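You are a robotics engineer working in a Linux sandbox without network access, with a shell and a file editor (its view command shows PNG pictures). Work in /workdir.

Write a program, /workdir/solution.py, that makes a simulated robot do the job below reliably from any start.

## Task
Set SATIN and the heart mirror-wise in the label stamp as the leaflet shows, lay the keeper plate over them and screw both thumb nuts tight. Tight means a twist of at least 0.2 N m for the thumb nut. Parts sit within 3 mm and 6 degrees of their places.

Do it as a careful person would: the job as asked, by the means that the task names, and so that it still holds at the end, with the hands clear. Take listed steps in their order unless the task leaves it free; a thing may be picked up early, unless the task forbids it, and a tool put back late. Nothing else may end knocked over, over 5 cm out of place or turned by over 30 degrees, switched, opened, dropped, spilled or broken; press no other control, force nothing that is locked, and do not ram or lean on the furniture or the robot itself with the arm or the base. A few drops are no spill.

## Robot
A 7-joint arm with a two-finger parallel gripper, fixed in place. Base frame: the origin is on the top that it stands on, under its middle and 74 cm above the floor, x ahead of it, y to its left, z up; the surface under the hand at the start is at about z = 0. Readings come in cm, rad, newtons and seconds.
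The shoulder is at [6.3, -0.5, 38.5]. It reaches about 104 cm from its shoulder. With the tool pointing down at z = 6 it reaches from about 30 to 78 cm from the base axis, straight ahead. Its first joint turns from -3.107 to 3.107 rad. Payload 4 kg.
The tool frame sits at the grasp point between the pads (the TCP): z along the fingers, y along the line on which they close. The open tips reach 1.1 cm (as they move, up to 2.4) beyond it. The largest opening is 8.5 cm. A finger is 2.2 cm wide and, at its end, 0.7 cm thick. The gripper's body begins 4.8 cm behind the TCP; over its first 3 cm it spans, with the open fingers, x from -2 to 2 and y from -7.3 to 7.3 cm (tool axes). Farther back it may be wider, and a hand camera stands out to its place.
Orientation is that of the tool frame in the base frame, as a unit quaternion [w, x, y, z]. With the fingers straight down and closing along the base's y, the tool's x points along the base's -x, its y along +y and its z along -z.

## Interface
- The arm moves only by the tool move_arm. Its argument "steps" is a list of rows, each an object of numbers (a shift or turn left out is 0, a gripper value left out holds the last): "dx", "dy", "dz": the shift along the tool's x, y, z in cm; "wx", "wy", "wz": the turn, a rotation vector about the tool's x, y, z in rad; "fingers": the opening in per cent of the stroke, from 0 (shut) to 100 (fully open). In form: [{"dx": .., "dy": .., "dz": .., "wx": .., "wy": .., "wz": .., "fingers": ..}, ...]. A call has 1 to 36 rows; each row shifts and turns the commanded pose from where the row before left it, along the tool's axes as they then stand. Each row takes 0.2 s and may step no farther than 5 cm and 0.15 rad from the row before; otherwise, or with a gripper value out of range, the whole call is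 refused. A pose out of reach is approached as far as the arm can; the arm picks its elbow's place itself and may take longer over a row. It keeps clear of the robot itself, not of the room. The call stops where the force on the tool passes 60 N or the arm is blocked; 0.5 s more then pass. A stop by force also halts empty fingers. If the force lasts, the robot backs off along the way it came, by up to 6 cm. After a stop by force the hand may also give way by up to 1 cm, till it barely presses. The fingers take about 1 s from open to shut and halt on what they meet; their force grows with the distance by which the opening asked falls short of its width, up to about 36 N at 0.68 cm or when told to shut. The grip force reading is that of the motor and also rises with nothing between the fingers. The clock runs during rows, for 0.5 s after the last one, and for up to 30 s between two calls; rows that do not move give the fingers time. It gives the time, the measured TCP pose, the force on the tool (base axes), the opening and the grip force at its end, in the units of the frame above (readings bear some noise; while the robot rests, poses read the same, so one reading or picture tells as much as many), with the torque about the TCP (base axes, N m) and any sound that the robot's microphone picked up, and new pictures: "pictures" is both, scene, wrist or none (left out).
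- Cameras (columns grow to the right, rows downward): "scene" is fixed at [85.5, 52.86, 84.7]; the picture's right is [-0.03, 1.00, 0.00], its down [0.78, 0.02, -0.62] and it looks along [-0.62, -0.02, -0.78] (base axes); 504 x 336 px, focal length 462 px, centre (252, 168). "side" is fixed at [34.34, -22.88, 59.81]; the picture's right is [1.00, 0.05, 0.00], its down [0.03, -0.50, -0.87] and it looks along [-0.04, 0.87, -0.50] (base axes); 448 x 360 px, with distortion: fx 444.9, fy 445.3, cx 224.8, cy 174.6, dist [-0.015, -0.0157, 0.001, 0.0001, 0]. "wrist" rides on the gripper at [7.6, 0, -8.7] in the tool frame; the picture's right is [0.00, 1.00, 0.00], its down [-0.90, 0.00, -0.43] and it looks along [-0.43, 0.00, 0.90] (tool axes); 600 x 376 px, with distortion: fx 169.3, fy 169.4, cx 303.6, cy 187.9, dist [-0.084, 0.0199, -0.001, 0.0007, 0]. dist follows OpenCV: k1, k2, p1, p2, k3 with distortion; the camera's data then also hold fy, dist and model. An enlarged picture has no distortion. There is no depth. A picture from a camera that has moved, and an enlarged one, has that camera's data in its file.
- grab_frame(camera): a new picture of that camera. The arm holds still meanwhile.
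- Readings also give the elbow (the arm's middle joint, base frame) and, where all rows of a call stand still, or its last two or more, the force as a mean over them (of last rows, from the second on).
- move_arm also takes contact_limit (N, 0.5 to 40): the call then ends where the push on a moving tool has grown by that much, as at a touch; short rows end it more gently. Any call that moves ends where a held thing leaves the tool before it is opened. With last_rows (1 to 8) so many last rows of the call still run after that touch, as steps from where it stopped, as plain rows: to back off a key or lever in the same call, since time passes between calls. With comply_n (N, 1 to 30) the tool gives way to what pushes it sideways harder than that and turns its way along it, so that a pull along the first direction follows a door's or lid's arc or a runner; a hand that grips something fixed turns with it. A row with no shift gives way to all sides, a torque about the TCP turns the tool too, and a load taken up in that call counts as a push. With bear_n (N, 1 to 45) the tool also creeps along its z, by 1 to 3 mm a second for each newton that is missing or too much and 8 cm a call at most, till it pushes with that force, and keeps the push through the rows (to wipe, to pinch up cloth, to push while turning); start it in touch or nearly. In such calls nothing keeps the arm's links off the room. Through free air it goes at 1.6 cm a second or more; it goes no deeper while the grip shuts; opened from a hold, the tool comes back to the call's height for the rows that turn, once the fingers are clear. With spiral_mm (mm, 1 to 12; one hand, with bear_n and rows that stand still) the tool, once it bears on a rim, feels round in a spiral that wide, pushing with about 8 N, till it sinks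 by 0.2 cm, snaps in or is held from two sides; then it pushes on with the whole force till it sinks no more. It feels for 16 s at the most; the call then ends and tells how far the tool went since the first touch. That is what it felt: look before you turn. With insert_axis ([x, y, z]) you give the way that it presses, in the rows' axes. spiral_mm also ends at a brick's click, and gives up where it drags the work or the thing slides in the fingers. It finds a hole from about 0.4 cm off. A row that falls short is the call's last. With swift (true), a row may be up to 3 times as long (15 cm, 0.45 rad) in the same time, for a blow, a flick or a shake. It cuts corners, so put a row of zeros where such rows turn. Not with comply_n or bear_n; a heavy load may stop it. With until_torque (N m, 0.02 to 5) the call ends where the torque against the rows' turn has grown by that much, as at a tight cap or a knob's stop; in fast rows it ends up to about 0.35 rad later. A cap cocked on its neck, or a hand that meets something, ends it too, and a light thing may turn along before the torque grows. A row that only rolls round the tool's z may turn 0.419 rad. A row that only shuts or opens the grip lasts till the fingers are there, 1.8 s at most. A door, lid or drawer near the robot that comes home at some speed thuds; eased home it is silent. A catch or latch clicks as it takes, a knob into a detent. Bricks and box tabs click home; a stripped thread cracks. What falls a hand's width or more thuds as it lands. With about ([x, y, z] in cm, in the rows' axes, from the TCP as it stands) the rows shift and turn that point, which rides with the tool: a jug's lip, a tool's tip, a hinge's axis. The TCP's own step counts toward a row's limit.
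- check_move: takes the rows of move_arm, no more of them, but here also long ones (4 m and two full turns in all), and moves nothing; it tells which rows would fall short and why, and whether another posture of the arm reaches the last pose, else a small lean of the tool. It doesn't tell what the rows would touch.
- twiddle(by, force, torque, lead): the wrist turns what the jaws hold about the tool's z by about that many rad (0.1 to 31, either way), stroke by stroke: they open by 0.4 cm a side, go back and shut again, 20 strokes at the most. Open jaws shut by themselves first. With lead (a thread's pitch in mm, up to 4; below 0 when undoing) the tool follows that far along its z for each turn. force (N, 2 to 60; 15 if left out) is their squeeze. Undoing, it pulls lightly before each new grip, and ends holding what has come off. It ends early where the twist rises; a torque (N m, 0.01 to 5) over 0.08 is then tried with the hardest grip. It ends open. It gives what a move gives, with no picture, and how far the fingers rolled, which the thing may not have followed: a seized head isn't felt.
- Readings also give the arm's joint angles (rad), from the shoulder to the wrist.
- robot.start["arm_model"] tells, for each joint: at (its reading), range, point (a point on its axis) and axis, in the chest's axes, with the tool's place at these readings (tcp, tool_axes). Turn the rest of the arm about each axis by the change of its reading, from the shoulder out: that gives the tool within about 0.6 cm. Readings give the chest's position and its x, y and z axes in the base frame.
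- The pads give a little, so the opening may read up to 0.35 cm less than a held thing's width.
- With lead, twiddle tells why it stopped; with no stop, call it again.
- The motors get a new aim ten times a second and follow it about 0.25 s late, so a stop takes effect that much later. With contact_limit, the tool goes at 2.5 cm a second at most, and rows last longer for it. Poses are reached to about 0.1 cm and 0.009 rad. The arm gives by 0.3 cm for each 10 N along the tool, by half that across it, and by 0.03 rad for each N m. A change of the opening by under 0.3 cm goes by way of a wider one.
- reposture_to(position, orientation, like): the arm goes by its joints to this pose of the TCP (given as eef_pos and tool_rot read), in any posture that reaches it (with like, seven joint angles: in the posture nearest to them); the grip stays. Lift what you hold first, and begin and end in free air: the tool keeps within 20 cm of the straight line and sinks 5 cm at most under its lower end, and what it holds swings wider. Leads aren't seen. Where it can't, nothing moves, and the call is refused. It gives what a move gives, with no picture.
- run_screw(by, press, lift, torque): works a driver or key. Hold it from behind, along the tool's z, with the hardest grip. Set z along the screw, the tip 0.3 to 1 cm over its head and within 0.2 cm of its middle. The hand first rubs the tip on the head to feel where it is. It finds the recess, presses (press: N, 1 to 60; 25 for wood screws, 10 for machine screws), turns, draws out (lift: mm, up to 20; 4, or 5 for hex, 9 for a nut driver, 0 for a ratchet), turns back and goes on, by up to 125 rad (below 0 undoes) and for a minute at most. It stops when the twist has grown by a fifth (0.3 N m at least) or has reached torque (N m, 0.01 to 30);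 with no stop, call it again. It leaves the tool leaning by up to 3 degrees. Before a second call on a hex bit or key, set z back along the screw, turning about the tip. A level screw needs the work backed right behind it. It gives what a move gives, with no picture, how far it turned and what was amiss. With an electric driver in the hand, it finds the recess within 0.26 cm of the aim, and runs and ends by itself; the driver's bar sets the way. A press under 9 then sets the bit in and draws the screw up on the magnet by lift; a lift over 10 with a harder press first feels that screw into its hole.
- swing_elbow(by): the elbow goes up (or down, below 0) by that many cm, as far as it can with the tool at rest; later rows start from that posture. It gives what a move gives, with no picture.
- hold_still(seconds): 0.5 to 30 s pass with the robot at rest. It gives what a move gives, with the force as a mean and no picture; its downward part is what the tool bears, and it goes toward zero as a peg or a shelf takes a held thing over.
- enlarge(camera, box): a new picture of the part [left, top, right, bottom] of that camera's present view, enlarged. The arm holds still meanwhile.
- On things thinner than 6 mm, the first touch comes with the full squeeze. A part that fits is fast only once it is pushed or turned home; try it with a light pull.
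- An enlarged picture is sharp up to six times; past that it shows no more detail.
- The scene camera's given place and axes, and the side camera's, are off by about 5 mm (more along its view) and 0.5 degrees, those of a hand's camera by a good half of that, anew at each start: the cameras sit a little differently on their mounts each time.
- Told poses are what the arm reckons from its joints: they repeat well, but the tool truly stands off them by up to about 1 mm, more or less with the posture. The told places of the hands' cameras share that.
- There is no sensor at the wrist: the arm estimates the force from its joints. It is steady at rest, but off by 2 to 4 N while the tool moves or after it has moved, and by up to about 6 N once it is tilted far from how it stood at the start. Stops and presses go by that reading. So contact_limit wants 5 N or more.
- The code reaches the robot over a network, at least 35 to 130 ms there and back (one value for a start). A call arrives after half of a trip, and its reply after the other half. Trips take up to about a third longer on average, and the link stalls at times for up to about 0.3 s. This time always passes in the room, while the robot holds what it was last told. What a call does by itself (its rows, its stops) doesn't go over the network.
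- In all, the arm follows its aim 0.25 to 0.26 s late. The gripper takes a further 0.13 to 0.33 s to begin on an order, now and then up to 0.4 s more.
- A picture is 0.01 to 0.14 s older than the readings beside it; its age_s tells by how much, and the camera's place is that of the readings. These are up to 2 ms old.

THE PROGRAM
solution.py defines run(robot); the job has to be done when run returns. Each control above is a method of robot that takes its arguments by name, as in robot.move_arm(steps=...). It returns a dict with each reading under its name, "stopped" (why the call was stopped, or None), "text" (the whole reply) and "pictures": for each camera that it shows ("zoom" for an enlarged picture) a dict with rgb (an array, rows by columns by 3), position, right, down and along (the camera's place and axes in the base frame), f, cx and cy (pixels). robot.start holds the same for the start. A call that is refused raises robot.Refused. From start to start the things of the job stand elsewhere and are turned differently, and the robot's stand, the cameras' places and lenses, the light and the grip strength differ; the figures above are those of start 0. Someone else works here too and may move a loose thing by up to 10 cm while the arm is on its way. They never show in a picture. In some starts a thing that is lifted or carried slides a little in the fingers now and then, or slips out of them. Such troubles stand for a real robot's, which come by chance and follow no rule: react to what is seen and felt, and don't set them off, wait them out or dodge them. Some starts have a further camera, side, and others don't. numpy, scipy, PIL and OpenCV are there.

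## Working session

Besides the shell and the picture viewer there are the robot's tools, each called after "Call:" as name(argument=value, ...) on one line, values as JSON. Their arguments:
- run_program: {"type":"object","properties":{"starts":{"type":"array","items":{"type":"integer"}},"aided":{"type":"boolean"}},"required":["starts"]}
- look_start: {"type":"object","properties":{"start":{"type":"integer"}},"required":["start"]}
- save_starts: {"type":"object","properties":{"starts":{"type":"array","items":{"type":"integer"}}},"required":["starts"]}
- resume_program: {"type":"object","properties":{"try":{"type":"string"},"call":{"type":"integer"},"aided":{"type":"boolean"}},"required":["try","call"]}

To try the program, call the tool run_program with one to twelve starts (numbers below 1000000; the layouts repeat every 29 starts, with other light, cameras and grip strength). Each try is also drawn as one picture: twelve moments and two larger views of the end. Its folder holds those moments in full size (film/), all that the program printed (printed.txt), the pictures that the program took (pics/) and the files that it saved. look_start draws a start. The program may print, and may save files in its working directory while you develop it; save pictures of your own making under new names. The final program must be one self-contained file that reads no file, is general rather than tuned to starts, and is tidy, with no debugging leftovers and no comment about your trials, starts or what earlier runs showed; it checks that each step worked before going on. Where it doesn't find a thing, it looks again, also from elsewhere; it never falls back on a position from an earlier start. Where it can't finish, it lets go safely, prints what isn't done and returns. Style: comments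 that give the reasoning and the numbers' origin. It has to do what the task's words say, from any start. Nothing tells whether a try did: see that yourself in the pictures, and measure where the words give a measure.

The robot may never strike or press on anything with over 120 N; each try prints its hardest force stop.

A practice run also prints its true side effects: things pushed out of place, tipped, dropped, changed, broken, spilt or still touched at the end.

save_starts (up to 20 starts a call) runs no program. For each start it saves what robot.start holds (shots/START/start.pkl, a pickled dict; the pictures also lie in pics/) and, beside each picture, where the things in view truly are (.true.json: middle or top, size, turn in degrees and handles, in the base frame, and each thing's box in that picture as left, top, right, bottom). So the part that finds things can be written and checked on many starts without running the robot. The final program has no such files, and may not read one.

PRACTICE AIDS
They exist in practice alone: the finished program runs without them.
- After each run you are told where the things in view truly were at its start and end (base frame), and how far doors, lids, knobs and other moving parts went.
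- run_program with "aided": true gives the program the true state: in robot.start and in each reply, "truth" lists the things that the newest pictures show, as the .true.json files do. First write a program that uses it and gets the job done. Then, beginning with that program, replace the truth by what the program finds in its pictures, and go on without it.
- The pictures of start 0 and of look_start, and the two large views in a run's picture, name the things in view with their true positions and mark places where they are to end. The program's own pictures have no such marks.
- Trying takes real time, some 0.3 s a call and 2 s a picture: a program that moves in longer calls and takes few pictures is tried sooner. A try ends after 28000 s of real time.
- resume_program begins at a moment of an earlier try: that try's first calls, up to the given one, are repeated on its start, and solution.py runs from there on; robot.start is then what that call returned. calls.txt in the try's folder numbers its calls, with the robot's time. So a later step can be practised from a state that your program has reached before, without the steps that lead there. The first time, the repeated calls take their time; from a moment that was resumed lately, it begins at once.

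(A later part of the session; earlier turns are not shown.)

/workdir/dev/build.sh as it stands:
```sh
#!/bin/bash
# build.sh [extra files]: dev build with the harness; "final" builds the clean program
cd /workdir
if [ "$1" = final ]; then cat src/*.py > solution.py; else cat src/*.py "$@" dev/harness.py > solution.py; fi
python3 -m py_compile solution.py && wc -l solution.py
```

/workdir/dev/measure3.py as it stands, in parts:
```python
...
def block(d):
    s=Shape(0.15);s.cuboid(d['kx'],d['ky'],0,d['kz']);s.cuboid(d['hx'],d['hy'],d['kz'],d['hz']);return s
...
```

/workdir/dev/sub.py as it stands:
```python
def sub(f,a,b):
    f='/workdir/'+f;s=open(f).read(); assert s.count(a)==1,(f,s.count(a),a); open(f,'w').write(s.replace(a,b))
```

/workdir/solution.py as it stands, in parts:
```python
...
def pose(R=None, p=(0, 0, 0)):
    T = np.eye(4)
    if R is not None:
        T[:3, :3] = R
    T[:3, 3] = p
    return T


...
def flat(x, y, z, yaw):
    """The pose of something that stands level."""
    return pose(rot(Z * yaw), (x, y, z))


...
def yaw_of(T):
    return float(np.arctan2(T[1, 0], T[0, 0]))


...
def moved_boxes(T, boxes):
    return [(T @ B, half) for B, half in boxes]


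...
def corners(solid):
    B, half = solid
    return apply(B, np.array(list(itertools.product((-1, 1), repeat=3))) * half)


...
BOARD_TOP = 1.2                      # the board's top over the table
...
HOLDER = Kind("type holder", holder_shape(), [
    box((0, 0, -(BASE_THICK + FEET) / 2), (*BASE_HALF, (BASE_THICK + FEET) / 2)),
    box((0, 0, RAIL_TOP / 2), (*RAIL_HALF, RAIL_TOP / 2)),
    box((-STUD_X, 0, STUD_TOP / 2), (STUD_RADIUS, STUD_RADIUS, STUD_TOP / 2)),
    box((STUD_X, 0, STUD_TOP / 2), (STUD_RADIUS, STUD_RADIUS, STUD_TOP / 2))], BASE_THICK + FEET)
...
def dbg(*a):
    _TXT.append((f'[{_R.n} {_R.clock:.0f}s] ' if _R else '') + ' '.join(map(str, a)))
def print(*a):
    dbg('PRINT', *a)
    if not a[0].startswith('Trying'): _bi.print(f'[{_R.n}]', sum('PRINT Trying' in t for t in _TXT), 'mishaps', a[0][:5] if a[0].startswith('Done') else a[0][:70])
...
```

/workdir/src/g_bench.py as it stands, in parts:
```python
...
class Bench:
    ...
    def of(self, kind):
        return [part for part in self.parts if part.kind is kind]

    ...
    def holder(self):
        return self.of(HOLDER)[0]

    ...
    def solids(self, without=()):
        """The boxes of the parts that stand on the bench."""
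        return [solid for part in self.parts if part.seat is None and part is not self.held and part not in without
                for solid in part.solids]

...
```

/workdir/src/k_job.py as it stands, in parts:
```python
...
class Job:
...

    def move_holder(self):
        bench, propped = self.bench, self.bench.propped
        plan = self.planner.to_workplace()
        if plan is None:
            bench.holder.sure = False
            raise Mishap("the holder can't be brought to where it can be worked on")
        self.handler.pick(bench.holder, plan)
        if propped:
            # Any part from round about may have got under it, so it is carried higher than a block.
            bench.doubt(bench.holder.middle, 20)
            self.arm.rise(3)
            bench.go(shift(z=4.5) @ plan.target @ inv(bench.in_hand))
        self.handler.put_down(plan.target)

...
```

Call:
run_program(starts=[1,3,4,8,12,14,18,23], aided=true)

```text
start 1: the program ran to its end; ended at 248 s after 127 calls; force stops 0; side effects: none; picture: runs/048_start1/film.png
truly, at the start (base frame, cm): type holder middle [34.8, 7.4, 3.8], turned 136.0 degrees; letter s block middle [61.3, 33.7, 2.7], turned -162.0 degrees; letter a block middle [45.5, -1.5, 2.7], turned 133.0 degrees; letter t block middle [60.5, 10.1, 2.7], turned -94.0 degrees; letter i block middle [71.7, 32.3, 2.7], turned -26.0 degrees; letter n block middle [39.6, 16.1, 2.7], turned 41.0 degrees; heart block middle [64.3, 19.2, 2.7], turned 82.0 degrees; keeper plate middle [38.5, -13.1, 2.7], turned -135.0 degrees; thumb nut middle [46.8, -13.9, 2.0], turned 31.0 degrees; thumb nut middle [45.0, 9.8, 2.0], turned -46.0 degrees; stamp leaflet middle [70.6, -16.9, 14.5], turned -135.0 degrees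; stamp kit board middle [57.6, -3.9, 1.2], turned -135.0 degrees
truly, at the end (base frame, cm): type holder middle [67.6, 6.3, 3.9], turned 67.0 degrees; letter s block middle [69.1, 10.0, 4.3], turned -113.0 degrees; letter a block middle [45.5, -1.5, 2.7], turned 133.0 degrees; letter t block middle [60.5, 10.1, 2.7], turned -94.0 degrees; letter i block middle [71.7, 32.3, 2.7], turned -26.0 degrees; letter n block middle [39.6, 16.1, 2.7], turned 41.0 degrees; heart block middle [64.3, 19.2, 2.7], turned 82.0 degrees; keeper plate middle [38.5, -13.1, 2.7], turned -135.0 degrees; thumb nut middle [46.8, -13.9, 2.0], turned 31.0 degrees; thumb nut middle [45.0, 9.8, 2.0], turned -46.0 degrees; stamp kit board middle [57.6, -3.9, 1.2], turned -135.0 degrees; stamp leaflet middle [70.6, -16.9, 14.5], turned -135.0 degrees; ribbon reel middle [85.8, 29.3, 1.5], turned -135.0 degrees; red scrunchie middle [79.5, 35.7, 1.4], its own corners [[79.0, 38.4, 1.4], [76.7, 35.7, 1.3], [79.9, 32.7, 1.3], [82.3, 35.2, 1.4]], 71% lying open; order tray middle [85.6, 35.4, 0.6], turned -135.0 degrees; hair pin tin middle [91.6, 35.1, 1.4], turned -135.0 degrees
[127] 0 mishaps Stopped: TEST OVER. Not done: set the A block, set the T block, set th

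start 3: the program ran to its end; ended at 205 s after 116 calls; force stops 0; side effects: none; picture: runs/048_start3/film.png
truly, at the start (base frame, cm): type holder middle [54.1, 14.4, 3.7], turned 97.0 degrees; letter s block middle [39.2, 44.4, 2.7], turned -25.0 degrees; letter a block middle [66.4, 22.1, 2.7], turned -156.0 degrees; letter t block middle [57.7, 38.2, 2.7], turned 90.0 degrees; letter i block middle [41.3, 32.4, 2.7], turned 22.0 degrees; letter n block middle [57.1, 44.4, 2.7], turned 90.0 degrees; heart block middle [52.3, 31.2, 2.7], turned 137.0 degrees; keeper plate middle [72.4, 34.9, 2.7], turned -1.0 degrees; thumb nut middle [73.9, 14.3, 2.0], turned 159.0 degrees; thumb nut middle [70.6, 20.4, 2.0], turned -38.0 degrees; stamp kit board middle [52.5, 42.2, 1.2], turned -1.0 degrees; stamp leaflet middle [52.7, 60.6, 14.5], turned -1.0 degrees
truly, at the end (base frame, cm): type holder middle [54.4, 24.0, 3.9], turned 43.0 degrees; letter s block middle [57.4, 26.8, 4.3], turned 42.0 degrees; letter a block middle [66.4, 22.1, 2.7], turned -156.0 degrees; letter t block middle [57.7, 38.2, 2.7], turned 90.0 degrees; letter i block middle [41.4, 32.4, 2.7], turned 22.0 degrees; letter n block middle [57.1, 44.4, 2.7], turned 90.0 degrees; heart block middle [52.3, 31.2, 2.7], turned 137.0 degrees; keeper plate middle [72.4, 34.9, 2.7], turned -1.0 degrees; thumb nut middle [73.9, 14.3, 2.0], turned 159.0 degrees; thumb nut middle [70.6, 20.4, 2.0], turned -38.0 degrees; stamp kit board middle [52.5, 42.2, 1.2], turned -1.0 degrees; stamp leaflet middle [52.7, 60.6, 14.5], turned -1.0 degrees; teal scrunchie middle [95.8, 18.5, 1.4], its own corners [[93.3, 17.3, 1.5], [97.5, 16.1, 1.3], [97.8, 20.5, 1.3], [93.2, 19.8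, 1.4]], 71% lying open
[116] 0 mishaps Stopped: TEST OVER. Not done: set the A block, set the T block, set th

start 4: the program ran to its end; ended at 213 s after 127 calls; force stops 0; side effects: none; picture: runs/048_start4/film.png
truly, at the start (base frame, cm): type holder middle [35.9, 15.9, 3.9], turned -162.0 degrees; letter s block middle [22.4, 17.7, 2.7], turned -116.0 degrees; letter a block middle [39.1, 52.6, 2.7], turned -132.0 degrees; letter t block middle [32.4, 48.1, 2.7], turned 84.0 degrees; letter i block middle [47.8, 48.4, 2.7], turned -35.0 degrees; letter n block middle [43.5, 37.1, 2.7], turned 119.0 degrees; heart block middle [48.2, 42.8, 2.7], turned 77.0 degrees; keeper plate middle [36.5, -2.0, 2.7], turned -90.0 degrees; thumb nut middle [42.8, -8.2, 2.0], turned -173.0 degrees; thumb nut middle [17.0, -6.6, 2.0], turned 82.0 degrees; red scrunchie middle [31.0, 61.4, 1.4], its own corners [[28.7, 63.0, 1.4], [29.0, 59.4, 1.3], [33.4, 59.6, 1.3], [33.3, 63.0, 1.4]], 71% lying open
truly, at the end (base frame, cm): type holder middle [30.1, 23.4, 3.9], turned 163.0 degrees; letter s block middle [26.2, 24.6, 4.3], turned 163.0 degrees; letter a block middle [39.1, 52.6, 2.7], turned -132.0 degrees; letter t block middle [32.4, 48.1, 2.7], turned 84.0 degrees; letter i block middle [47.8, 48.4, 2.7], turned -35.0 degrees; letter n block middle [43.6, 37.1, 2.7], turned 118.0 degrees; heart block middle [48.2, 42.8, 2.7], turned 77.0 degrees; keeper plate middle [36.5, -2.0, 2.7], turned -90.0 degrees; thumb nut middle [42.8, -8.2, 2.0], turned -173.0 degrees; thumb nut middle [17.0, -6.6, 2.0], turned 82.0 degrees; stamp kit board middle [43.5, 18.0, 1.2], turned -90.0 degrees; stamp leaflet middle [61.9, 18.0, 14.5],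 turned -90.0 degrees; red scrunchie middle [31.0, 61.4, 1.4], its own corners [[28.7, 63.0, 1.4], [29.0, 59.4, 1.3], [33.4, 59.6, 1.3], [33.3, 63.0, 1.4]], 71% lying open; ribbon reel middle [40.0, 61.4, 1.5], turned -90.0 degrees; order tray middle [35.5, 65.5, 0.6], turned -90.0 degrees
[127] 0 mishaps Stopped: TEST OVER. Not done: set the A block, set the T block, set th

start 8: the program ran to its end; ended at 77 s after 42 calls; force stops 0; side effects: none; picture: runs/048_start8/film.png
truly, at the start (base frame, cm): type holder middle [48.5, 19.3, 3.9], turned -80.0 degrees; letter s block middle [20.2, 21.3, 2.7], turned 64.0 degrees; letter a block middle [40.6, 29.2, 2.7], turned -26.0 degrees; letter t block middle [57.4, 39.2, 2.7], turned -118.0 degrees; letter i block middle [30.7, 33.6, 2.7], turned 133.0 degrees; letter n block middle [32.7, 44.0, 2.7], turned -157.0 degrees; heart block middle [24.8, 28.9, 2.7], turned -129.0 degrees; keeper plate middle [72.8, 34.3, 2.7], turned -2.0 degrees; thumb nut middle [75.0, 15.9, 2.0], turned -40.0 degrees; thumb nut middle [82.4, 16.2, 2.0], turned 158.0 degrees; stamp kit board middle [53.0, 42.0, 1.2], turned -2.0 degrees; stamp leaflet middle [53.6, 60.3, 14.5], turned -2.0 degrees; ribbon reel middle [8.6, 40.0, 1.5], turned 0.0 degrees; red scrunchie middle [8.6, 31.0, 1.4], its own corners [[7.0, 28.7, 1.4], [10.6, 29.0, 1.3], [10.3, 33.4, 1.3], [7.0, 33.3, 1.4]], 71% lying open
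truly, at the end (base frame, cm): type holder middle [48.5, 19.3, 3.9], turned -80.0 degrees; letter s block middle [20.2, 21.3, 2.7], turned 64.0 degrees; letter a block middle [40.6, 29.2, 2.7], turned -26.0 degrees; letter t block middle [57.4, 39.2, 2.7], turned -118.0 degrees; letter i block middle [30.7, 33.6, 2.7], turned 133.0 degrees; letter n block middle [32.7, 44.0, 2.7], turned -157.0 degrees; heart block middle [24.8, 28.9, 2.7], turned -129.0 degrees; keeper plate middle [72.8, 34.3, 2.7], turned -2.0 degrees; thumb nut middle [75.0, 15.9, 2.0], turned -40.0 degrees; thumb nut middle [82.4, 16.2, 2.0], turned 158.0 degrees; teal scrunchie middle [95.8, 18.5, 1.4], its own corners [[93.3, 17.3, 1.5], [97.5, 16.1, 1.3], [97.8, 20.5, 1.3], [93.2, 19.8, 1.4]], 71% lying open; small dish middle [100.0, 18.5, 0.5], turned 0.0 degrees; brown hair claw middle [104.2, 18.5, 1.9], turned 8.0 degrees
[42] 0 mishaps Stopped: no test place. Not done: set the S block, set the A block, se

start 12: the program ran to its end; ended at 224 s after 120 calls; force stops 0; side effects: none; picture: runs/048_start12/film.png
truly, at the start (base frame, cm): type holder middle [56.0, -2.2, 3.9], turned -39.0 degrees; letter s block middle [71.4, 7.7, 2.7], turned -22.0 degrees; letter a block middle [67.5, 17.6, 2.7], turned -97.0 degrees; letter t block middle [59.2, 16.9, 2.7], turned -62.0 degrees; letter i block middle [52.9, 28.2, 2.7], turned 97.0 degrees; letter n block middle [32.8, 2.4, 2.7], turned -96.0 degrees; heart block middle [64.5, 26.2, 2.7], turned -168.0 degrees; keeper plate middle [31.8, -19.4, 2.7], turned -135.0 degrees; thumb nut middle [49.8, -14.4, 2.0], turned 3.0 degrees; thumb nut middle [25.5, 1.5, 2.0], turned 20.0 degrees; red scrunchie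 middle [72.4, 28.6, 1.4], its own corners [[72.0, 31.4, 1.4], [69.6, 28.6, 1.3], [72.9, 25.7, 1.3], [75.2, 28.1, 1.4]], 71% lying open; ribbon reel middle [78.8, 22.2, 1.5], turned -135.0 degrees; stamp kit board middle [50.9, -10.2, 1.2], turned -135.0 degrees; order tray middle [78.5, 28.3, 0.6], turned -135.0 degrees; pink hair claw middle [78.2, 34.4, 1.9], turned -135.0 degrees
truly, at the end (base frame, cm): type holder middle [46.0, 1.3, 3.9], turned -38.0 degrees; letter s block middle [49.2, -1.2, 4.3], turned -38.0 degrees; letter a block middle [67.5, 17.6, 2.7], turned -97.0 degrees; letter t block middle [59.2, 16.9, 2.7], turned -62.0 degrees; letter i block middle [52.9, 28.2, 2.7], turned 97.0 degrees; letter n block middle [32.8, 2.4, 2.7], turned -96.0 degrees; heart block middle [64.5, 26.2, 2.7], turned -168.0 degrees; keeper plate middle [31.8, -19.4, 2.7], turned -135.0 degrees; thumb nut middle [49.8, -14.4, 2.0], turned 3.0 degrees; thumb nut middle [25.5, 1.5, 2.0], turned 20.0 degrees; stamp kit board middle [50.9, -10.2, 1.2], turned -135.0 degrees; stamp leaflet middle [63.8, -23.2, 14.5], turned -135.0 degrees; red scrunchie middle [72.4, 28.6, 1.4], its own corners [[72.0, 31.4, 1.4], [69.6, 28.6, 1.3], [72.9, 25.7, 1.3], [75.2, 28.1, 1.4]], 71% lying open; ribbon reel middle [78.8, 22.2, 1.5], turned -135.0 degrees
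[120] 0 mishaps Stopped: TEST OVER. Not done: set the A block, set the T block, set th

start 14: the program ran to its end; ended at 258 s after 146 calls; force stops 0; side effects: none; picture: runs/048_start14/film.png
truly, at the start (base frame, cm): type holder middle [45.0, 21.4, 3.9], turned 31.0 degrees; letter s block middle [63.1, 14.1, 2.7], turned 81.0 degrees; letter a block middle [68.2, 15.0, 2.7], turned -91.0 degrees; letter t block middle [65.8, 23.3, 2.7], turned -59.0 degrees; letter i block middle [77.6, 17.0, 2.7], turned 28.0 degrees; letter n block middle [58.9, 32.8, 2.7], turned -154.0 degrees; heart block middle [70.0, 30.6, 2.7], turned 101.0 degrees; keeper plate middle [44.7, -5.9, 2.7], turned -134.0 degrees; thumb nut middle [66.2, 4.4, 2.0], turned -155.0 degrees; thumb nut middle [56.2, -8.0, 2.0], turned -89.0 degrees; stamp kit board middle [63.6, 3.7, 1.2], turned -134.0 degrees; stamp leaflet middle [76.9, -8.9, 14.5], turned -134.0 degrees
truly, at the end (base frame, cm): type holder middle [53.8, 18.9, 3.9], turned 19.0 degrees; letter s block middle [57.6, 20.1, 4.3], turned -161.0 degrees; letter a block middle [68.2, 15.0, 2.7], turned -91.0 degrees; letter t block middle [65.8, 23.3, 2.7], turned -59.0 degrees; letter i block middle [77.6, 17.0, 2.7], turned 28.0 degrees; letter n block middle [58.9, 32.8, 2.7], turned -154.0 degrees; heart block middle [70.0, 30.6, 2.7], turned 101.0 degrees; keeper plate middle [44.7, -5.9, 2.7], turned -134.0 degrees; thumb nut middle [66.2, 4.4, 2.0], turned -155.0 degrees; thumb nut middle [56.2, -8.0, 2.0], turned -89.0 degrees; stamp kit board middle [63.6, 3.7, 1.2], turned -134.0 degrees; stamp leaflet middle [76.9, -8.9, 14.5], turned -134.0 degrees; red scrunchie middle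 [86.5, 42.7, 1.4], its own corners [[86.1, 45.5, 1.4], [83.7, 42.7, 1.3], [87.0, 39.8, 1.3], [89.3, 42.3, 1.4]], 71% lying open
[146] 1 mishaps Stopped: TEST OVER. Not done: set the A block, set the T block, set th

start 18: the program ran to its end; ended at 242 s after 118 calls; force stops 0; side effects: none; picture: runs/048_start18/film.png
truly, at the start (base frame, cm): type holder middle [64.0, -7.2, 3.9], turned -67.0 degrees; letter s block middle [40.3, 7.7, 2.7], turned 39.0 degrees; letter a block middle [37.7, -5.3, 2.7], turned -101.0 degrees; letter t block middle [33.6, -3.6, 2.7], turned 75.0 degrees; letter i block middle [56.1, 10.7, 2.7], turned 176.0 degrees; letter n block middle [51.6, -27.1, 2.7], turned -70.0 degrees; heart block middle [33.6, 13.7, 1.7], turned -132.0 degrees; keeper plate middle [77.3, -25.3, 2.7], turned -45.0 degrees; thumb nut middle [61.9, -30.2, 2.0], turned 121.0 degrees; thumb nut middle [46.5, -15.4, 2.0], turned 147.0 degrees; stamp kit board middle [68.2, -6.1, 1.2], turned -45.0 degrees
truly, at the end (base frame, cm): type holder middle [56.8, -10.3, 3.9], turned -67.0 degrees; letter s block middle [58.4, -14.1, 4.3], turned -67.0 degrees; letter a block middle [37.7, -5.3, 2.7], turned -101.0 degrees; letter t block middle [33.6, -3.6, 2.7], turned 75.0 degrees; letter i block middle [56.1, 10.7, 2.7], turned 176.0 degrees; letter n block middle [51.6, -27.1, 2.7], turned -70.0 degrees; heart block middle [33.6, 13.7, 1.7], turned -132.0 degrees; keeper plate middle [77.3, -25.3, 2.7], turned -45.0 degrees; thumb nut middle [61.9, -30.2, 2.0], turned 121.0 degrees; thumb nut middle [46.5, -15.4, 2.0], turned 147.0 degrees; stamp kit board middle [68.2, -6.1, 1.2], turned -45.0 degrees; stamp leaflet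 middle [81.3, 6.8, 14.5], turned -45.0 degrees; red scrunchie middle [28.0, 15.8, 1.4], its own corners [[25.2, 15.4, 1.4], [28.0, 13.0, 1.3], [30.9, 16.3, 1.3], [28.5, 18.6, 1.4]], 71% lying open; ribbon reel middle [34.4, 22.2, 1.5], turned -45.0 degrees
[118] 0 mishaps Stopped: TEST OVER. Not done: set the A block, set the T block, set th

start 23: the program ran to its end; ended at 263 s after 121 calls; force stops 0; side effects: none; picture: runs/048_start23/film.png
truly, at the start (base frame, cm): type holder middle [36.9, 55.8, 3.9], turned -83.0 degrees; letter s block middle [-4.4, 44.6, 2.7], turned 72.0 degrees; letter a block middle [49.4, 58.6, 2.7], turned -33.0 degrees; letter t block middle [8.3, 42.6, 2.7], turned -63.0 degrees; letter i block middle [26.4, 65.7, 2.7], turned -23.0 degrees; letter n block middle [24.2, 59.7, 2.7], turned 114.0 degrees; heart block middle [2.5, 31.5, 1.6], turned -44.0 degrees; keeper plate middle [39.3, 76.7, 2.7], turned 45.0 degrees; thumb nut middle [28.9, 40.5, 2.0], turned -165.0 degrees; thumb nut middle [19.5, 66.7, 2.0], turned 76.0 degrees
truly, at the end (base frame, cm): type holder middle [15.8, 44.4, 3.9], turned -85.0 degrees; letter s block middle [16.2, 40.4, 4.3], turned 95.0 degrees; letter a block middle [49.4, 58.6, 2.7], turned -33.0 degrees; letter t block middle [8.4, 42.6, 2.7], turned -63.0 degrees; letter i block middle [26.4, 65.7, 2.7], turned -23.0 degrees; letter n block middle [24.2, 59.7, 2.7], turned 114.0 degrees; heart block middle [2.5, 31.5, 1.6], turned -44.0 degrees; keeper plate middle [39.3, 76.7, 2.7], turned 45.0 degrees; thumb nut middle [28.9, 40.5, 2.0], turned -165.0 degrees; thumb nut middle [19.5, 66.7, 2.0], turned 76.0 degrees; red scrunchie middle [-1.7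, 27.9, 1.4], its own corners [[-1.3, 25.2, 1.4], [1.1, 27.9, 1.3], [-2.2, 30.9, 1.3], [-4.5, 28.4, 1.4]], 70% lying open; ribbon reel middle [-8.1, 34.4, 1.5], turned 45.0 degrees; stamp kit board middle [20.2, 67.5, 1.2], turned 45.0 degrees; order tray middle [-7.8, 28.3, 0.6], turned 45.0 degrees; pink hair claw middle [-7.5, 22.2, 1.9], turned 45.0 degrees; hair pin tin middle [-13.9, 28.6, 1.4], turned 45.0 degrees
[121] 0 mishaps Stopped: TEST OVER. Not done: set the A block, set the T block, set th
```

```bash
cd /workdir; for s in 1 3 4 12 14 18 23; do echo "== $s"; sed -n '/TEST /,$p' runs/048_start$s/dbg.txt | grep -E "TEST|STALE|SETUP|PRINT|any|examine type|propped True|STOP|picked|confirm type" | cut -c1-210; done
```

```text
== 1
[41 90s] TEST thumb nut 7.5 1.5 thumb nut [45.067  9.873  2.019] [49.4   3.57  6.  ] yaw 135.8 tilt 0.0
[43 95s]    confirm type holder 0.81 | true type holder off [0.   0.02 0.06] yaw 136.0 tilt 1
[48 103s]    picked type holder 7.0 40.7
[52 113s]    STOP move_arm {'contact_limit': 9.0} stopped in row 22: the force on the tool changed by as much as was asked  [-0.2, 1.4, -11.7]
[54 116s] STALE [52.137 16.772  2.019]
[58 124s]    any [49.52  3.48  3.8 ] yaw 135.9 tilt 5.7 0.8
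[58 124s] examine type holder [49.4  3.6  2.8] -> type holder [49.52  3.48  3.8 ] yaw 135.9 tilt 5.7 | true type holder off [ 0.09 -0.    0.1 ] yaw 136.0 tilt 6
[58 124s] step propped True []
[60 134s]    confirm type holder 0.81 | true type holder off [ 0.06 -0.01  0.1 ] yaw 136.0 tilt 6
[64 141s]    picked type holder 7.0 40.5
[76 169s]    any [67.68  6.43  2.92] yaw 66.9 tilt 0.4 0.78
[76 169s] examine type holder [67.5  6.5  2.8] -> type holder [67.69  6.39  2.8 ] yaw 67.0 tilt 0.1 | true type holder off [0.09 0.09 0.  ] yaw 67.0 tilt 0
[83 186s]    any [ 38.69 -13.2    3.03] yaw -135.2 tilt 0.7 0.91
[103 218s]    picked S block 2.4 40.8
[127 248s] PRINT Stopped: TEST OVER. Not done: set the A block, set the T block, set the I block, set the N block, set the heart block, lay the keeper plate, put a thumb nut on, put a thumb nut on, spin a thumb
== 3
[40 73s] TEST block 2 2.6 I block [41.158 32.356  2.718] [38.84 30.04  6.  ] yaw 97.4 tilt 0.0
[42 76s]    confirm type holder 0.86 | true type holder off [-0.13 -0.01  0.19] yaw 97.0 tilt 2
[48 87s]    picked type holder 7.01 30.2
[51 93s]    STOP move_arm {'contact_limit': 9.0} stopped in row 12: the force on the tool changed by as much as was asked  [0.0, -0.3, -9.6]
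[53 96s] STALE [26.624 33.12   2.718]
[57 105s]    any [38.43 30.1   4.35] yaw 100.1 tilt 29.5 0.76
[57 105s] examine type holder [38.8 30.   2.8] -> type holder [38.43 30.1   4.35] yaw 100.1 tilt 29.5 | true type holder off [-0.    0.01  0.21] yaw 100.0 tilt 30
[57 105s] step propped True []
[59 115s]    confirm type holder 0.87 | true type holder off [-0.18 -0.03  0.22] yaw 100.0 tilt 30
[64 124s]    picked type holder 7.01 29.4
[69 133s]    STOP move_arm {'contact_limit': 9.0} stopped in row 8: the force on the tool changed by as much as was asked  [0.2, 1.8, -13.0]
[75 145s]    any [54.36 24.03  2.96] yaw 43.1 tilt 0.3 0.78
[75 145s] examine type holder [54.4 24.1  2.8] -> type holder [54.36 24.04  2.8 ] yaw 43.1 tilt 0.0 | true type holder off [-0.04  0.04  0.  ] yaw 43.0 tilt 0
[94 177s]    picked S block 2.39 29.2
[107 192s]    STOP move_arm {'contact_limit': 9.0} stopped in row 10: the force on the tool changed by as much as was asked  [-0.5, -0.8, 1.0]
[116 205s] PRINT Stopped: TEST OVER. Not done: set the A block, set the T block, set the I block, set the N block, set the heart block, lay the keeper plate, put a thumb nut on, put a thumb nut on, spin a thumb
== 4
[40 75s] TEST block 5.5 0 N block [43.522 37.196  2.72 ] [38.29 35.51  6.  ] yaw -162.2 tilt 0.0
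[42 80s]    confirm type holder 0.78 | true type holder off [ 0.    0.02 -0.01] yaw -162.0 tilt 0
[47 87s]    picked type holder 6.99 30.5
[50 95s]    STOP move_arm {'contact_limit': 9.0} stopped in row 17: the force on the tool changed by as much as was asked  [-2.4, 0.4, -13.3]
[52 97s] STALE [43.428 25.449  2.72 ]
[56 106s]    any [38.07 35.47  4.48] yaw -162.1 tilt 12.4 0.79
[56 106s] examine type holder [38.3 35.5  2.8] -> type holder [38.07 35.47  4.48] yaw -162.1 tilt 12.4 | true type holder off [ 0.05 -0.01 -0.04] yaw -162.0 tilt 12
[56 106s] step propped True []
[59 116s]    confirm type holder 0.83 | true type holder off [ 0.02  0.   -0.06] yaw -162.0 tilt 12
[63 124s]    picked type holder 6.99 30.6
[74 143s]    any [30.1  23.42  2.81] yaw 163.6 tilt 0.0 0.79
[74 143s] examine type holder [30.1 23.5  2.8] -> type holder [30.08 23.42  2.8 ] yaw 163.6 tilt 0.0 | true type holder off [-0.02  0.02 -0.  ] yaw 163.0 tilt 0
[94 169s]    picked S block 2.4 30.9
[108 190s]    picked S block 2.4 31.0
[118 202s]    STOP move_arm {'contact_limit': 9.0} stopped in row 11: the force on the tool changed by as much as was asked  [-0.8, -1.0, -1.1]
[127 213s] PRINT Stopped: TEST OVER. Not done: set the A block, set the T block, set the I block, set the N block, set the heart block, lay the keeper plate, put a thumb nut on, put a thumb nut on, spin a thumb
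== 12
[40 86s] TEST thumb nut 7.5 1.5 thumb nut [ 49.789 -14.321   1.996] [ 42.99 -10.82   6.  ] yaw -38.6 tilt 0.0
[42 89s]    confirm type holder 0.8 | true type holder off [ 0.01 -0.01  0.01] yaw -39.0 tilt 0
[46 96s]    picked type holder 7.0 43.3
[49 106s]    STOP move_arm {'contact_limit': 9.0} stopped in row 23: the force on the tool changed by as much as was asked  [0.0, -2.6, -14.2]
[51 108s] STALE [55.855 -6.713  1.996]
[55 117s]    any [ 42.97 -10.65   3.62] yaw -38.2 tilt 5.9 0.78
[55 117s] examine type holder [ 43.  -10.8   2.8] -> type holder [ 42.97 -10.65   3.62] yaw -38.2 tilt 5.9 | true type holder off [-0.02  0.02 -0.09] yaw -38.0 tilt 6
[55 117s] step propped True []
[57 124s]    confirm type holder 0.81 | true type holder off [ 0.03  0.04 -0.08] yaw -38.0 tilt 6
[61 131s]    picked type holder 7.0 42.8
[66 138s]    STOP move_arm {'contact_limit': 9.0} stopped in row 8: the force on the tool changed by as much as was asked  [-1.1, -0.8, -12.9]
[72 149s]    any [45.97  1.31  2.79] yaw -38.0 tilt 0.1 0.8
[72 149s] examine type holder [46.   1.4  2.8] -> type holder [45.97  1.31  2.8 ] yaw -37.7 tilt 0.0 | true type holder off [-0.03  0.01 -0.  ] yaw -38.0 tilt 0
[78 162s]    any [ 31.83 -19.42   2.78] yaw -134.8 tilt 0.3 0.81
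[88 180s]    any None 0.0
[98 199s]    picked S block 2.42 43.7
[111 213s]    STOP move_arm {'contact_limit': 9.0} stopped in row 10: the force on the tool changed by as much as was asked  [-1.4, -3.0, 0.3]
[120 224s] PRINT Stopped: TEST OVER. Not done: set the A block, set the T block, set the I block, set the N block, set the heart block, lay the keeper plate, put a thumb nut on, put a thumb nut on, spin a thumb
== 14
[41 76s] TEST thumb nut 0.5 2.7 thumb nut [66.141  4.492  1.997] [65.7  7.2  6. ] yaw 19.8 tilt 0.0
[43 80s]    confirm type holder 0.84 | true type holder off [-0.08 -0.05 -0.04] yaw 31.0 tilt 0
[48 88s]    picked type holder 6.99 29.3
[53 102s]    STOP move_arm {'contact_limit': 9.0} stopped in row 21: the force on the tool changed by as much as was asked  [0.4, 0.8, -9.2]
[60 117s]    any [65.7   7.97  3.5 ] yaw 19.1 tilt 14.5 0.74
[60 117s] examine type holder [65.7  7.2  2.8] -> type holder [65.7   7.97  3.5 ] yaw 19.1 tilt 14.5 | true type holder off [ 0.   -0.07 -0.03] yaw 19.0 tilt 15
[60 117s] step propped True []
[62 125s]    confirm type holder 0.83 | true type holder off [-0.08 -0.04 -0.03] yaw 19.0 tilt 15
[67 134s]    picked type holder 6.99 29.4
[78 156s]    any [53.8  18.83  2.77] yaw 18.9 tilt 0.4 0.8
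[78 156s] examine type holder [53.7 19.   2.8] -> type holder [53.8  18.81  2.8 ] yaw 18.9 tilt 0.0 | true type holder off [-0.   -0.09 -0.  ] yaw 19.0 tilt 0
[85 173s]    any [44.69 -5.95  2.9 ] yaw -133.5 tilt 0.4 0.91
[105 201s] PRINT Trying again: the fingers missed the S block.
[109 209s]    any [53.78 18.83  2.76] yaw 19.0 tilt 0.3 0.8
[109 209s] examine type holder [53.8 18.8  2.8] -> type holder [53.79 18.83  2.8 ] yaw 18.9 tilt 0.0 | true type holder off [-0.01 -0.07 -0.  ] yaw 19.0 tilt 0
[123 227s]    picked S block 2.39 29.5
[146 258s] PRINT Stopped: TEST OVER. Not done: set the A block, set the T block, set the I block, set the N block, set the heart block, lay the keeper plate, put a thumb nut on, put a thumb nut on, spin a thumb
== 18
[47 104s] TEST thumb nut 0.2 0.2 thumb nut [ 61.745 -30.206   2.003] [ 61.64 -30.47   6.  ] yaw -66.8 tilt 0.0
[49 110s]    confirm type holder 0.79 | true type holder off [-0.01 -0.02  0.02] yaw -67.0 tilt 0
[53 118s]    picked type holder 7.0 23.6
[56 127s]    STOP move_arm {'contact_limit': 9.0} stopped in row 20: the force on the tool changed by as much as was asked  [2.1, 0.3, -10.5]
[63 142s]    any [ 61.73 -30.35   4.23] yaw -67.1 tilt 0.3 0.78
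[63 142s] examine type holder [ 61.6 -30.5   2.8] -> type holder [ 61.73 -30.35   4.23] yaw -67.1 tilt 0.3 | true type holder off [-0.07 -0.06  0.03] yaw -67.0 tilt 0
[63 142s] step propped True []
[65 151s]    confirm type holder 0.78 | true type holder off [ 0.   -0.1   0.03] yaw -67.0 tilt 0
[69 158s]    picked type holder 7.0 23.9
[70 159s]    STOP move_arm {} stopped in row 2: the arm was blocked  [2.2, -0.1, -13.5]
[76 171s]    STOP move_arm {'contact_limit': 9.0} stopped in row 8: the force on the tool changed by as much as was asked  [2.2, -0.6, -12.4]
[82 183s]    any [ 56.76 -10.37   2.81] yaw -66.9 tilt 0.5 0.78
[82 183s] examine type holder [ 56.7 -10.4   2.8] -> type holder [ 56.75 -10.38   2.8 ] yaw -67.0 tilt 0.1 | true type holder off [-0.05 -0.08 -0.  ] yaw -67.0 tilt 0
[88 197s]    any [ 77.31 -25.34   2.99] yaw -45.3 tilt 1.3 0.89
[100 217s]    picked S block 2.41 23.5
[118 242s] PRINT Stopped: TEST OVER. Not done: set the A block, set the T block, set the I block, set the N block, set the heart block, lay the keeper plate, put a thumb nut on, put a thumb nut on, spin a thumb
== 23
[45 106s] TEST block 2 2.6 T block [ 8.254 42.694  2.722] [ 5.44 44.39  6.  ] yaw -83.5 tilt 0.0
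[47 110s]    confirm type holder 0.82 | true type holder off [-0.04 -0.07 -0.  ] yaw -83.0 tilt 0
[52 118s]    picked type holder 7.0 20.6
[53 119s]    STOP move_arm {} stopped in row 2: the arm was blocked  [0.1, -0.5, -14.4]
[57 132s]    STOP move_arm {'contact_limit': 9.0} stopped in row 13: the force on the tool changed by as much as was asked  [-0.5, 0.5, -10.5]
[63 144s]    any [ 4.82 44.26  4.23] yaw -85.0 tilt 30.2 0.76
[63 144s] examine type holder [ 5.4 44.4  2.8] -> type holder [ 4.82 44.26  4.23] yaw -85.0 tilt 30.2 | true type holder off [-0.04  0.01 -0.02] yaw -85.0 tilt 30
[63 144s] step propped True []
[65 153s]    confirm type holder 0.83 | true type holder off [-0.03 -0.01 -0.05] yaw -85.0 tilt 30
[71 163s]    picked type holder 7.0 20.7
[82 186s]    any [15.82 44.39  2.82] yaw -84.7 tilt 0.9 0.77
[82 186s] examine type holder [15.8 44.3  2.8] -> type holder [15.81 44.39  2.8 ] yaw -84.7 tilt 0.1 | true type holder off [ 0.01 -0.01 -0.  ] yaw -85.0 tilt 0
[93 214s]    any [ 3.43 32.41  1.02] yaw -43.5 tilt 67.4 0.69
[99 237s]    picked S block 2.39 20.6
[121 263s] PRINT Stopped: TEST OVER. Not done: set the A block, set the T block, set the I block, set the N block, set the heart block, lay the keeper plate, put a thumb nut on, put a thumb nut on, spin a thumb
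```

```bash
cd /workdir; grep -E "^\[(9[6-9]|10[0-9]|11[0-9]|12[0-3]) " runs/048_start14/dbg.txt | cut -c1-230; sed -n '101,107p' runs/048_start14/log.txt | cut -c1-220; dev/build.sh final; python3 dev/unused.py; awk 'length>120{print FILENAME": "FNR": "length}' src/*.py; diff dev/final_v4.py solution.py
```

```text
[97 188s]    flat nut [56.11 -7.97  1.2 ] yaw -0.0 tilt 0.0 0.88 [0.88, 0.0]
[97 188s] examine thumb nut [56.1 -7.9  1.2] -> thumb nut [56.11 -7.97  1.2 ] yaw -0.0 tilt 0.0 | true thumb nut off [-0.09  0.03 -0.  ] yaw -89.0 tilt 0
[97 188s] step propped False []
[97 188s] step propped False []
[97 188s] plan S block (np.float64(0.03), 3.8, 0.0, 'pick', array([ 0.234, 58.571,  4.626, -0.001, -0.   ,  1.181]), 'place', array([ 0.372, 54.91 ,  6.241, -0.   , -0.   , -0.042]), 'tilt', 0.0)
[99 192s]    confirm S block 0.87 | true letter s block off [-0.05 -0.04 -0.01] yaw 81.0 tilt 0
[105 201s] PRINT Trying again: the fingers missed the S block.
[105 201s] step propped False ['type holder', 'S block', 'A block']
[109 209s]    calibrate [-0.043  0.004 -0.102  0.001  0.002  0.001] [53.79 18.83  2.8 ] yaw 18.9 tilt 0.0
[109 209s]    any [53.78 18.83  2.76] yaw 19.0 tilt 0.3 0.8
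[109 209s]    print 9.56
[109 209s]    print 0.61
[109 209s] examine type holder [53.8 18.8  2.8] -> type holder [53.79 18.83  2.8 ] yaw 18.9 tilt 0.0 | true type holder off [-0.01 -0.07 -0.  ] yaw 19.0 tilt 0
[109 209s] step propped False ['S block', 'A block']
[113 215s]    upright A 0.86
[113 215s] examine block [63.  14.1  1.2] -> A block [68.18 14.97  1.18] yaw -90.7 tilt 0.0 | true letter a block off [-0.02 -0.03  0.  ] yaw -91.0 tilt 0
[115 217s]    spot_patches [(0.09, 60.0, 10.0, 1.0)]
[117 219s]    upright S 0.86
[117 219s] examine block [60.2  9.9  1.2] -> S block [59.83 10.05  1.19] yaw 87.1 tilt 0.0 | true letter s block off [ 0.03 -0.05  0.01] yaw 87.0 tilt 0
[117 219s] step propped False []
[117 219s] step propped False []
[117 219s] plan S block (np.float64(0.07), 3.8, 0.0, 'pick', array([ 0.194, 54.892,  4.627, -0.   ,  0.   , -1.815]), 'place', array([ 0.372, 54.908,  6.241, -0.   , -0.   , -0.042]), 'tilt', 0.0)
[119 221s]    confirm S block 0.92 | true letter s block off [ 0.06  0.02 -0.02] yaw 87.0 tilt 0
[123 227s]    picked S block 2.39 29.5
100 move_arm {'steps': 2} clock=192.8 eef_pos=[62.97, 13.49, 8.44] force=[-0.3, 1.2, 0.7] torque=[-0.04, 0.07, -0.13] grip_width=3.8 grasp_force=0.1 stopped=None joint angles=[0.072, 1.04, -0.318, 1.307, 0.374, 0.852, 0.
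101 move_arm {'steps': 12, 'contact_limit': 9.0} clock=195.8 eef_pos=[62.95, 13.41, 4.54] force=[-0.5, 0.2, 1.1] torque=[0.04, 0.0, -0.14] grip_width=3.8 grasp_force=0.1 stopped=None joint angles=[0.08, 1.105, -0.298, 1.
102 move_arm {'steps': 2} clock=196.8 eef_pos=[62.98, 13.51, 4.58] force=[-0.2, -0.1, 1.2] torque=[0.07, 0.01, -0.13] grip_width=3.8 grasp_force=0.0 stopped=None joint angles=[0.082, 1.105, -0.298, 1.306, 0.389, 0.787, 0
103 move_arm {'steps': 1} clock=198.3 eef_pos=[62.97, 13.51, 4.57] force=[0.1, -0.4, 1.2] torque=[0.13, 0.06, -0.11] grip_width=0.0 grasp_force=23.0 stopped=None joint angles=[0.082, 1.105, -0.298, 1.306, 0.389, 0.787, 0
104 move_arm {'steps': 1} clock=199.7 eef_pos=[62.97, 13.51, 4.57] force=[0.1, -0.3, 1.2] torque=[0.09, 0.06, -0.09] grip_width=3.8 grasp_force=0.2 stopped=None joint angles=[0.082, 1.105, -0.298, 1.306, 0.389, 0.787, 0.
105 move_arm {'steps': 3} clock=200.9 eef_pos=[62.97, 13.43, 11.05] force=[0.3, -0.3, 1.1] torque=[0.08, 0.05, -0.07] grip_width=3.8 grasp_force=0.0 stopped=None joint angles=[0.065, 0.997, -0.328, 1.306, 0.363, 0.895, 0
106 move_arm {'steps': 6} clock=202.7 eef_pos=[53.88, 20.74, 13.02] force=[0.4, -0.3, 0.4] torque=[0.11, 0.17, -0.14] grip_width=3.8 grasp_force=0.1 stopped=None joint angles=[0.143, 0.885, -0.456, 1.56, 0.492, 0.813, 1.
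2578 solution.py
unused ['_', '__init__', '__str__', 'run']
undefined []
long [2013]
src/i_grips.py: 191: 121
119a120,126
> def points_in(solid, spacing):
>     """A lattice of points that fills a box out to its corners."""
>     B, half = solid
>     rows = [np.linspace(-h, h, int(np.ceil(2 * h / spacing)) + 1) for h in half]
>     return apply(B, list(itertools.product(*rows)))
> 
> 
563a571,572
>         # Points all through it, so close that nothing passes between them when it is carried.
>         self.filling = np.vstack([points_in(solid, 1.5) for solid in solids])
967c976
<     if kind is KEEPER:
---
>     if kind in (HOLDER, KEEPER):
974a984,989
> def agreement(shape, T, views):
>     """The support for a pose in several views. They disagree by a millimetre or two, so each is
>     judged on its own."""
>     return float(np.mean([support(shape, fit(shape, T, [view], NEAR, (0.2, 0.1, 0.06)), [view]) for view in views]))
> 
> 
995d1009
<         # The views disagree by a millimetre or two, so each is judged on its own.
997,998c1011
<         mark = np.mean([support(kind.shape, fit(kind.shape, T, [view], NEAR, (0.2, 0.1, 0.06)), [view])
<                         for view in views])
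---
>         mark = agreement(kind.shape, T, views)
1000c1013
<             best = (T, float(mark))
---
>             best = (T, mark)
1316a1330,1336
>     @property
>     def propped(self):
>         """Whether the holder lies on top of something. Even the keeper plate, the thinnest part,
>         raises a corner of it by 0.5 cm."""
>         return any(part.sure and part is not self.held
>                    and corners(part.solids[0])[::2, 2].max() > BOARD_TOP + 0.35 for part in self.of(HOLDER))
> 
1391c1411
<         return None if self.held is None else apply(self.in_hand, self.held.kind.hull)
---
>         return None if self.held is None else apply(self.in_hand, self.held.kind.filling)
1404c1424
<         for berth, height, inner in itertools.product((wide, -np.inf), (0, 13, 18, 25, 33), (False, True)):
---
>         for berth, height, inner in itertools.product((wide, -np.inf), (0, 8, 13, 18, 25, 33), (False, True)):
1482c1502
<         self.doubt(part.middle, 4)
---
>         self.doubt(part.middle, part.kind.size + 2.5)
1534a1555,1556
> MAY_LEAN = 0.3       # and a level fit to a plate that leans on something gets less again
> CLEAR_WIN = 0.07     # a freer fit always finds a little more support, so it has to win by this much
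1692c1714
<         if mark < 0.3:
---
>         if mark < MAY_LEAN:
1750c1772
<         shape, views, seen = bench.holder.shape if bench.of(HOLDER) else HOLDER.shape, [], []
---
>         shape, views, seen, marks = bench.holder.shape if bench.of(HOLDER) else HOLDER.shape, [], [], []
1757,1758c1779,1780
<             if mark > STILL_THERE:
<                 views.append(view)
---
>             if mark > (MAY_LEAN if self.calibrated else STILL_THERE):
>                 views, marks = views + [view], marks + [mark]
1765a1788,1792
>         leaning = self.leaning_holder(shape, T, views) if self.calibrated else None
>         if leaning is not None:
>             mount, T = arm.mount, leaning
>         elif min(marks) < STILL_THERE:
>             return None
1774a1802,1810
>     def leaning_holder(self, shape, level, views):
>         """The holder's pose if these views clearly show it tilted or raised from a level one, else None.
>         A nut under it raises its middle by 0.6 to 1.2 cm."""
>         point = apply(level, HOLDER.middle) + 0.9 * Z
>         T, mark = fit_tumbled(HOLDER, level, views, point, functools.partial(self.possible, HOLDER))
>         if mark < max(BORNE_OUT, agreement(shape, level, views) + CLEAR_WIN):
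>             return None
>         return T if T[2, 2] < np.cos(0.03) or T[2, 3] > level[2, 3] + 0.5 else None
> 
1972c2008,2009
<         """A plan that moves the holder as little as it takes to make it workable, or None."""
---
>         """A plan that moves the holder as little as it takes to make it workable, and clear of
>         whatever it may lie on; or None."""
1974a2012,2013
>         if bench.propped:
>             others += moved_boxes(flat(*holder.pose[:2, 3], BOARD_TOP + HOLDER.rest, yaw_of(holder.pose)), HOLDER.solids)
1977c2016,2017
<         moves = sorted(itertools.product(range(-24, 25), range(-24, 25), np.arange(-4, 5) * 0.2),
---
>         shifts = [*range(-48, -12, 2), *range(-12, 13), *range(14, 49, 2)]
>         moves = sorted(itertools.product(shifts, shifts, np.arange(-8, 9) * 0.2),
2053,2054c2093
<         # A freer fit always finds a little more support, so it has to win clearly.
<         marks = support(shape, kept, [view]), support(shape, slid, [view]) - 0.07
---
>         marks = support(shape, kept, [view]), support(shape, slid, [view]) - CLEAR_WIN
2404a2444
>         bench, propped = self.bench, self.bench.propped
2407c2447
<             self.bench.holder.sure = False
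---
>             bench.holder.sure = False
2409c2449,2454
<         self.handler.pick(self.bench.holder, plan)
---
>         self.handler.pick(bench.holder, plan)
>         if propped:
>             # Any part from round about may have got under it, so it is carried higher than a block.
>             bench.doubt(bench.holder.middle, 20)
>             self.arm.rise(3)
>             bench.go(shift(z=4.5) @ plan.target @ inv(bench.in_hand))
2458c2503
<         astray = [part for part in bench.parts if not part.sure]
---
>         astray = [part for part in bench.of(HOLDER) + bench.parts if not part.sure]
2461a2507,2508
>         elif bench.propped and bench.held is None:   # before any search, as it may hide what is missing
>             self.move_holder()
```

```bash
cd /workdir; python3 - <<'E'
import re,glob,numpy as np
out=[]
for f in sorted(glob.glob('runs/0[1-4]*/dbg.txt')):
    m=re.search(r'examine type holder .*?-> type holder \[(.*?)\] yaw \S+ tilt (\S+)',open(f).read())
    if m:
        z=float(m.group(1).split()[2]);t=np.radians(float(m.group(2)));out.append((round(z-2.8+9.7*np.sin(t),2),f.split('/')[1]))
print(len(out),sorted(out)[::-1][:12])
import sys; sys.path.insert(0,'dev')
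from sub import sub
sub('src/g_bench.py','''        """Whether the holder lies on top of something. Even the keeper plate, the thinnest part,
        raises a corner of it by 0.5 cm."""
        return any(part.sure and part is not self.held
                   and corners(part.solids[0])[::2, 2].max() > BOARD_TOP + 0.35 for part in self.of(HOLDER))
''','''        """Whether the holder lies on top of something. Even a rest between its feet raises one of
        its lower corners by 0.8 cm; tilting over the board's rim raises none by half as much."""
        return any(part.sure and part is not self.held
                   and corners(part.solids[0])[::2, 2].max() > BOARD_TOP + 0.65 for part in self.of(HOLDER))
''')
sub('src/i_grips.py','''            others += moved_boxes(flat(*holder.pose[:2, 3], BOARD_TOP + HOLDER.rest, yaw_of(holder.pose)), HOLDER.solids)
''','''            beneath = flat(*holder.pose[:2, 3], BOARD_TOP + HOLDER.rest, yaw_of(holder.pose))
            others += moved_boxes(beneath, HOLDER.solids)
''')
sub('src/k_job.py','''    def move_holder(self):
''','''    # ---- the holder

    def move_holder(self):
        """Carries the holder to where it can be worked on: low, so that a slip does no harm."""
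''')
sub('src/k_job.py','''            # Any part from round about may have got under it, so it is carried higher than a block.
''','''            # Any part from round about may have got under it, so this time it goes higher than a block.
''')
E
dev/build.sh final; python3 dev/unused.py; cp solution.py dev/final_v5.py
```

```text
66 [(np.float64(0.22), '021_start1011'), (np.float64(0.2), '022_start1011'), (np.float64(0.2), '015_start25'), (np.float64(0.19), '016_start25'), (np.float64(0.18), '015_start3'), (np.float64(0.17), '048_start3'), (np.float64(0.15), '014_start3'), (np.float64(0.13), '039_start1'), (np.float64(0.13), '014_start1'), (np.float64(0.11), '048_start8'), (np.float64(0.11), '048_start1'), (np.float64(0.11), '016_start8')]
2582 solution.py
unused ['_', '__init__', '__str__', 'run']
undefined []
long []
```

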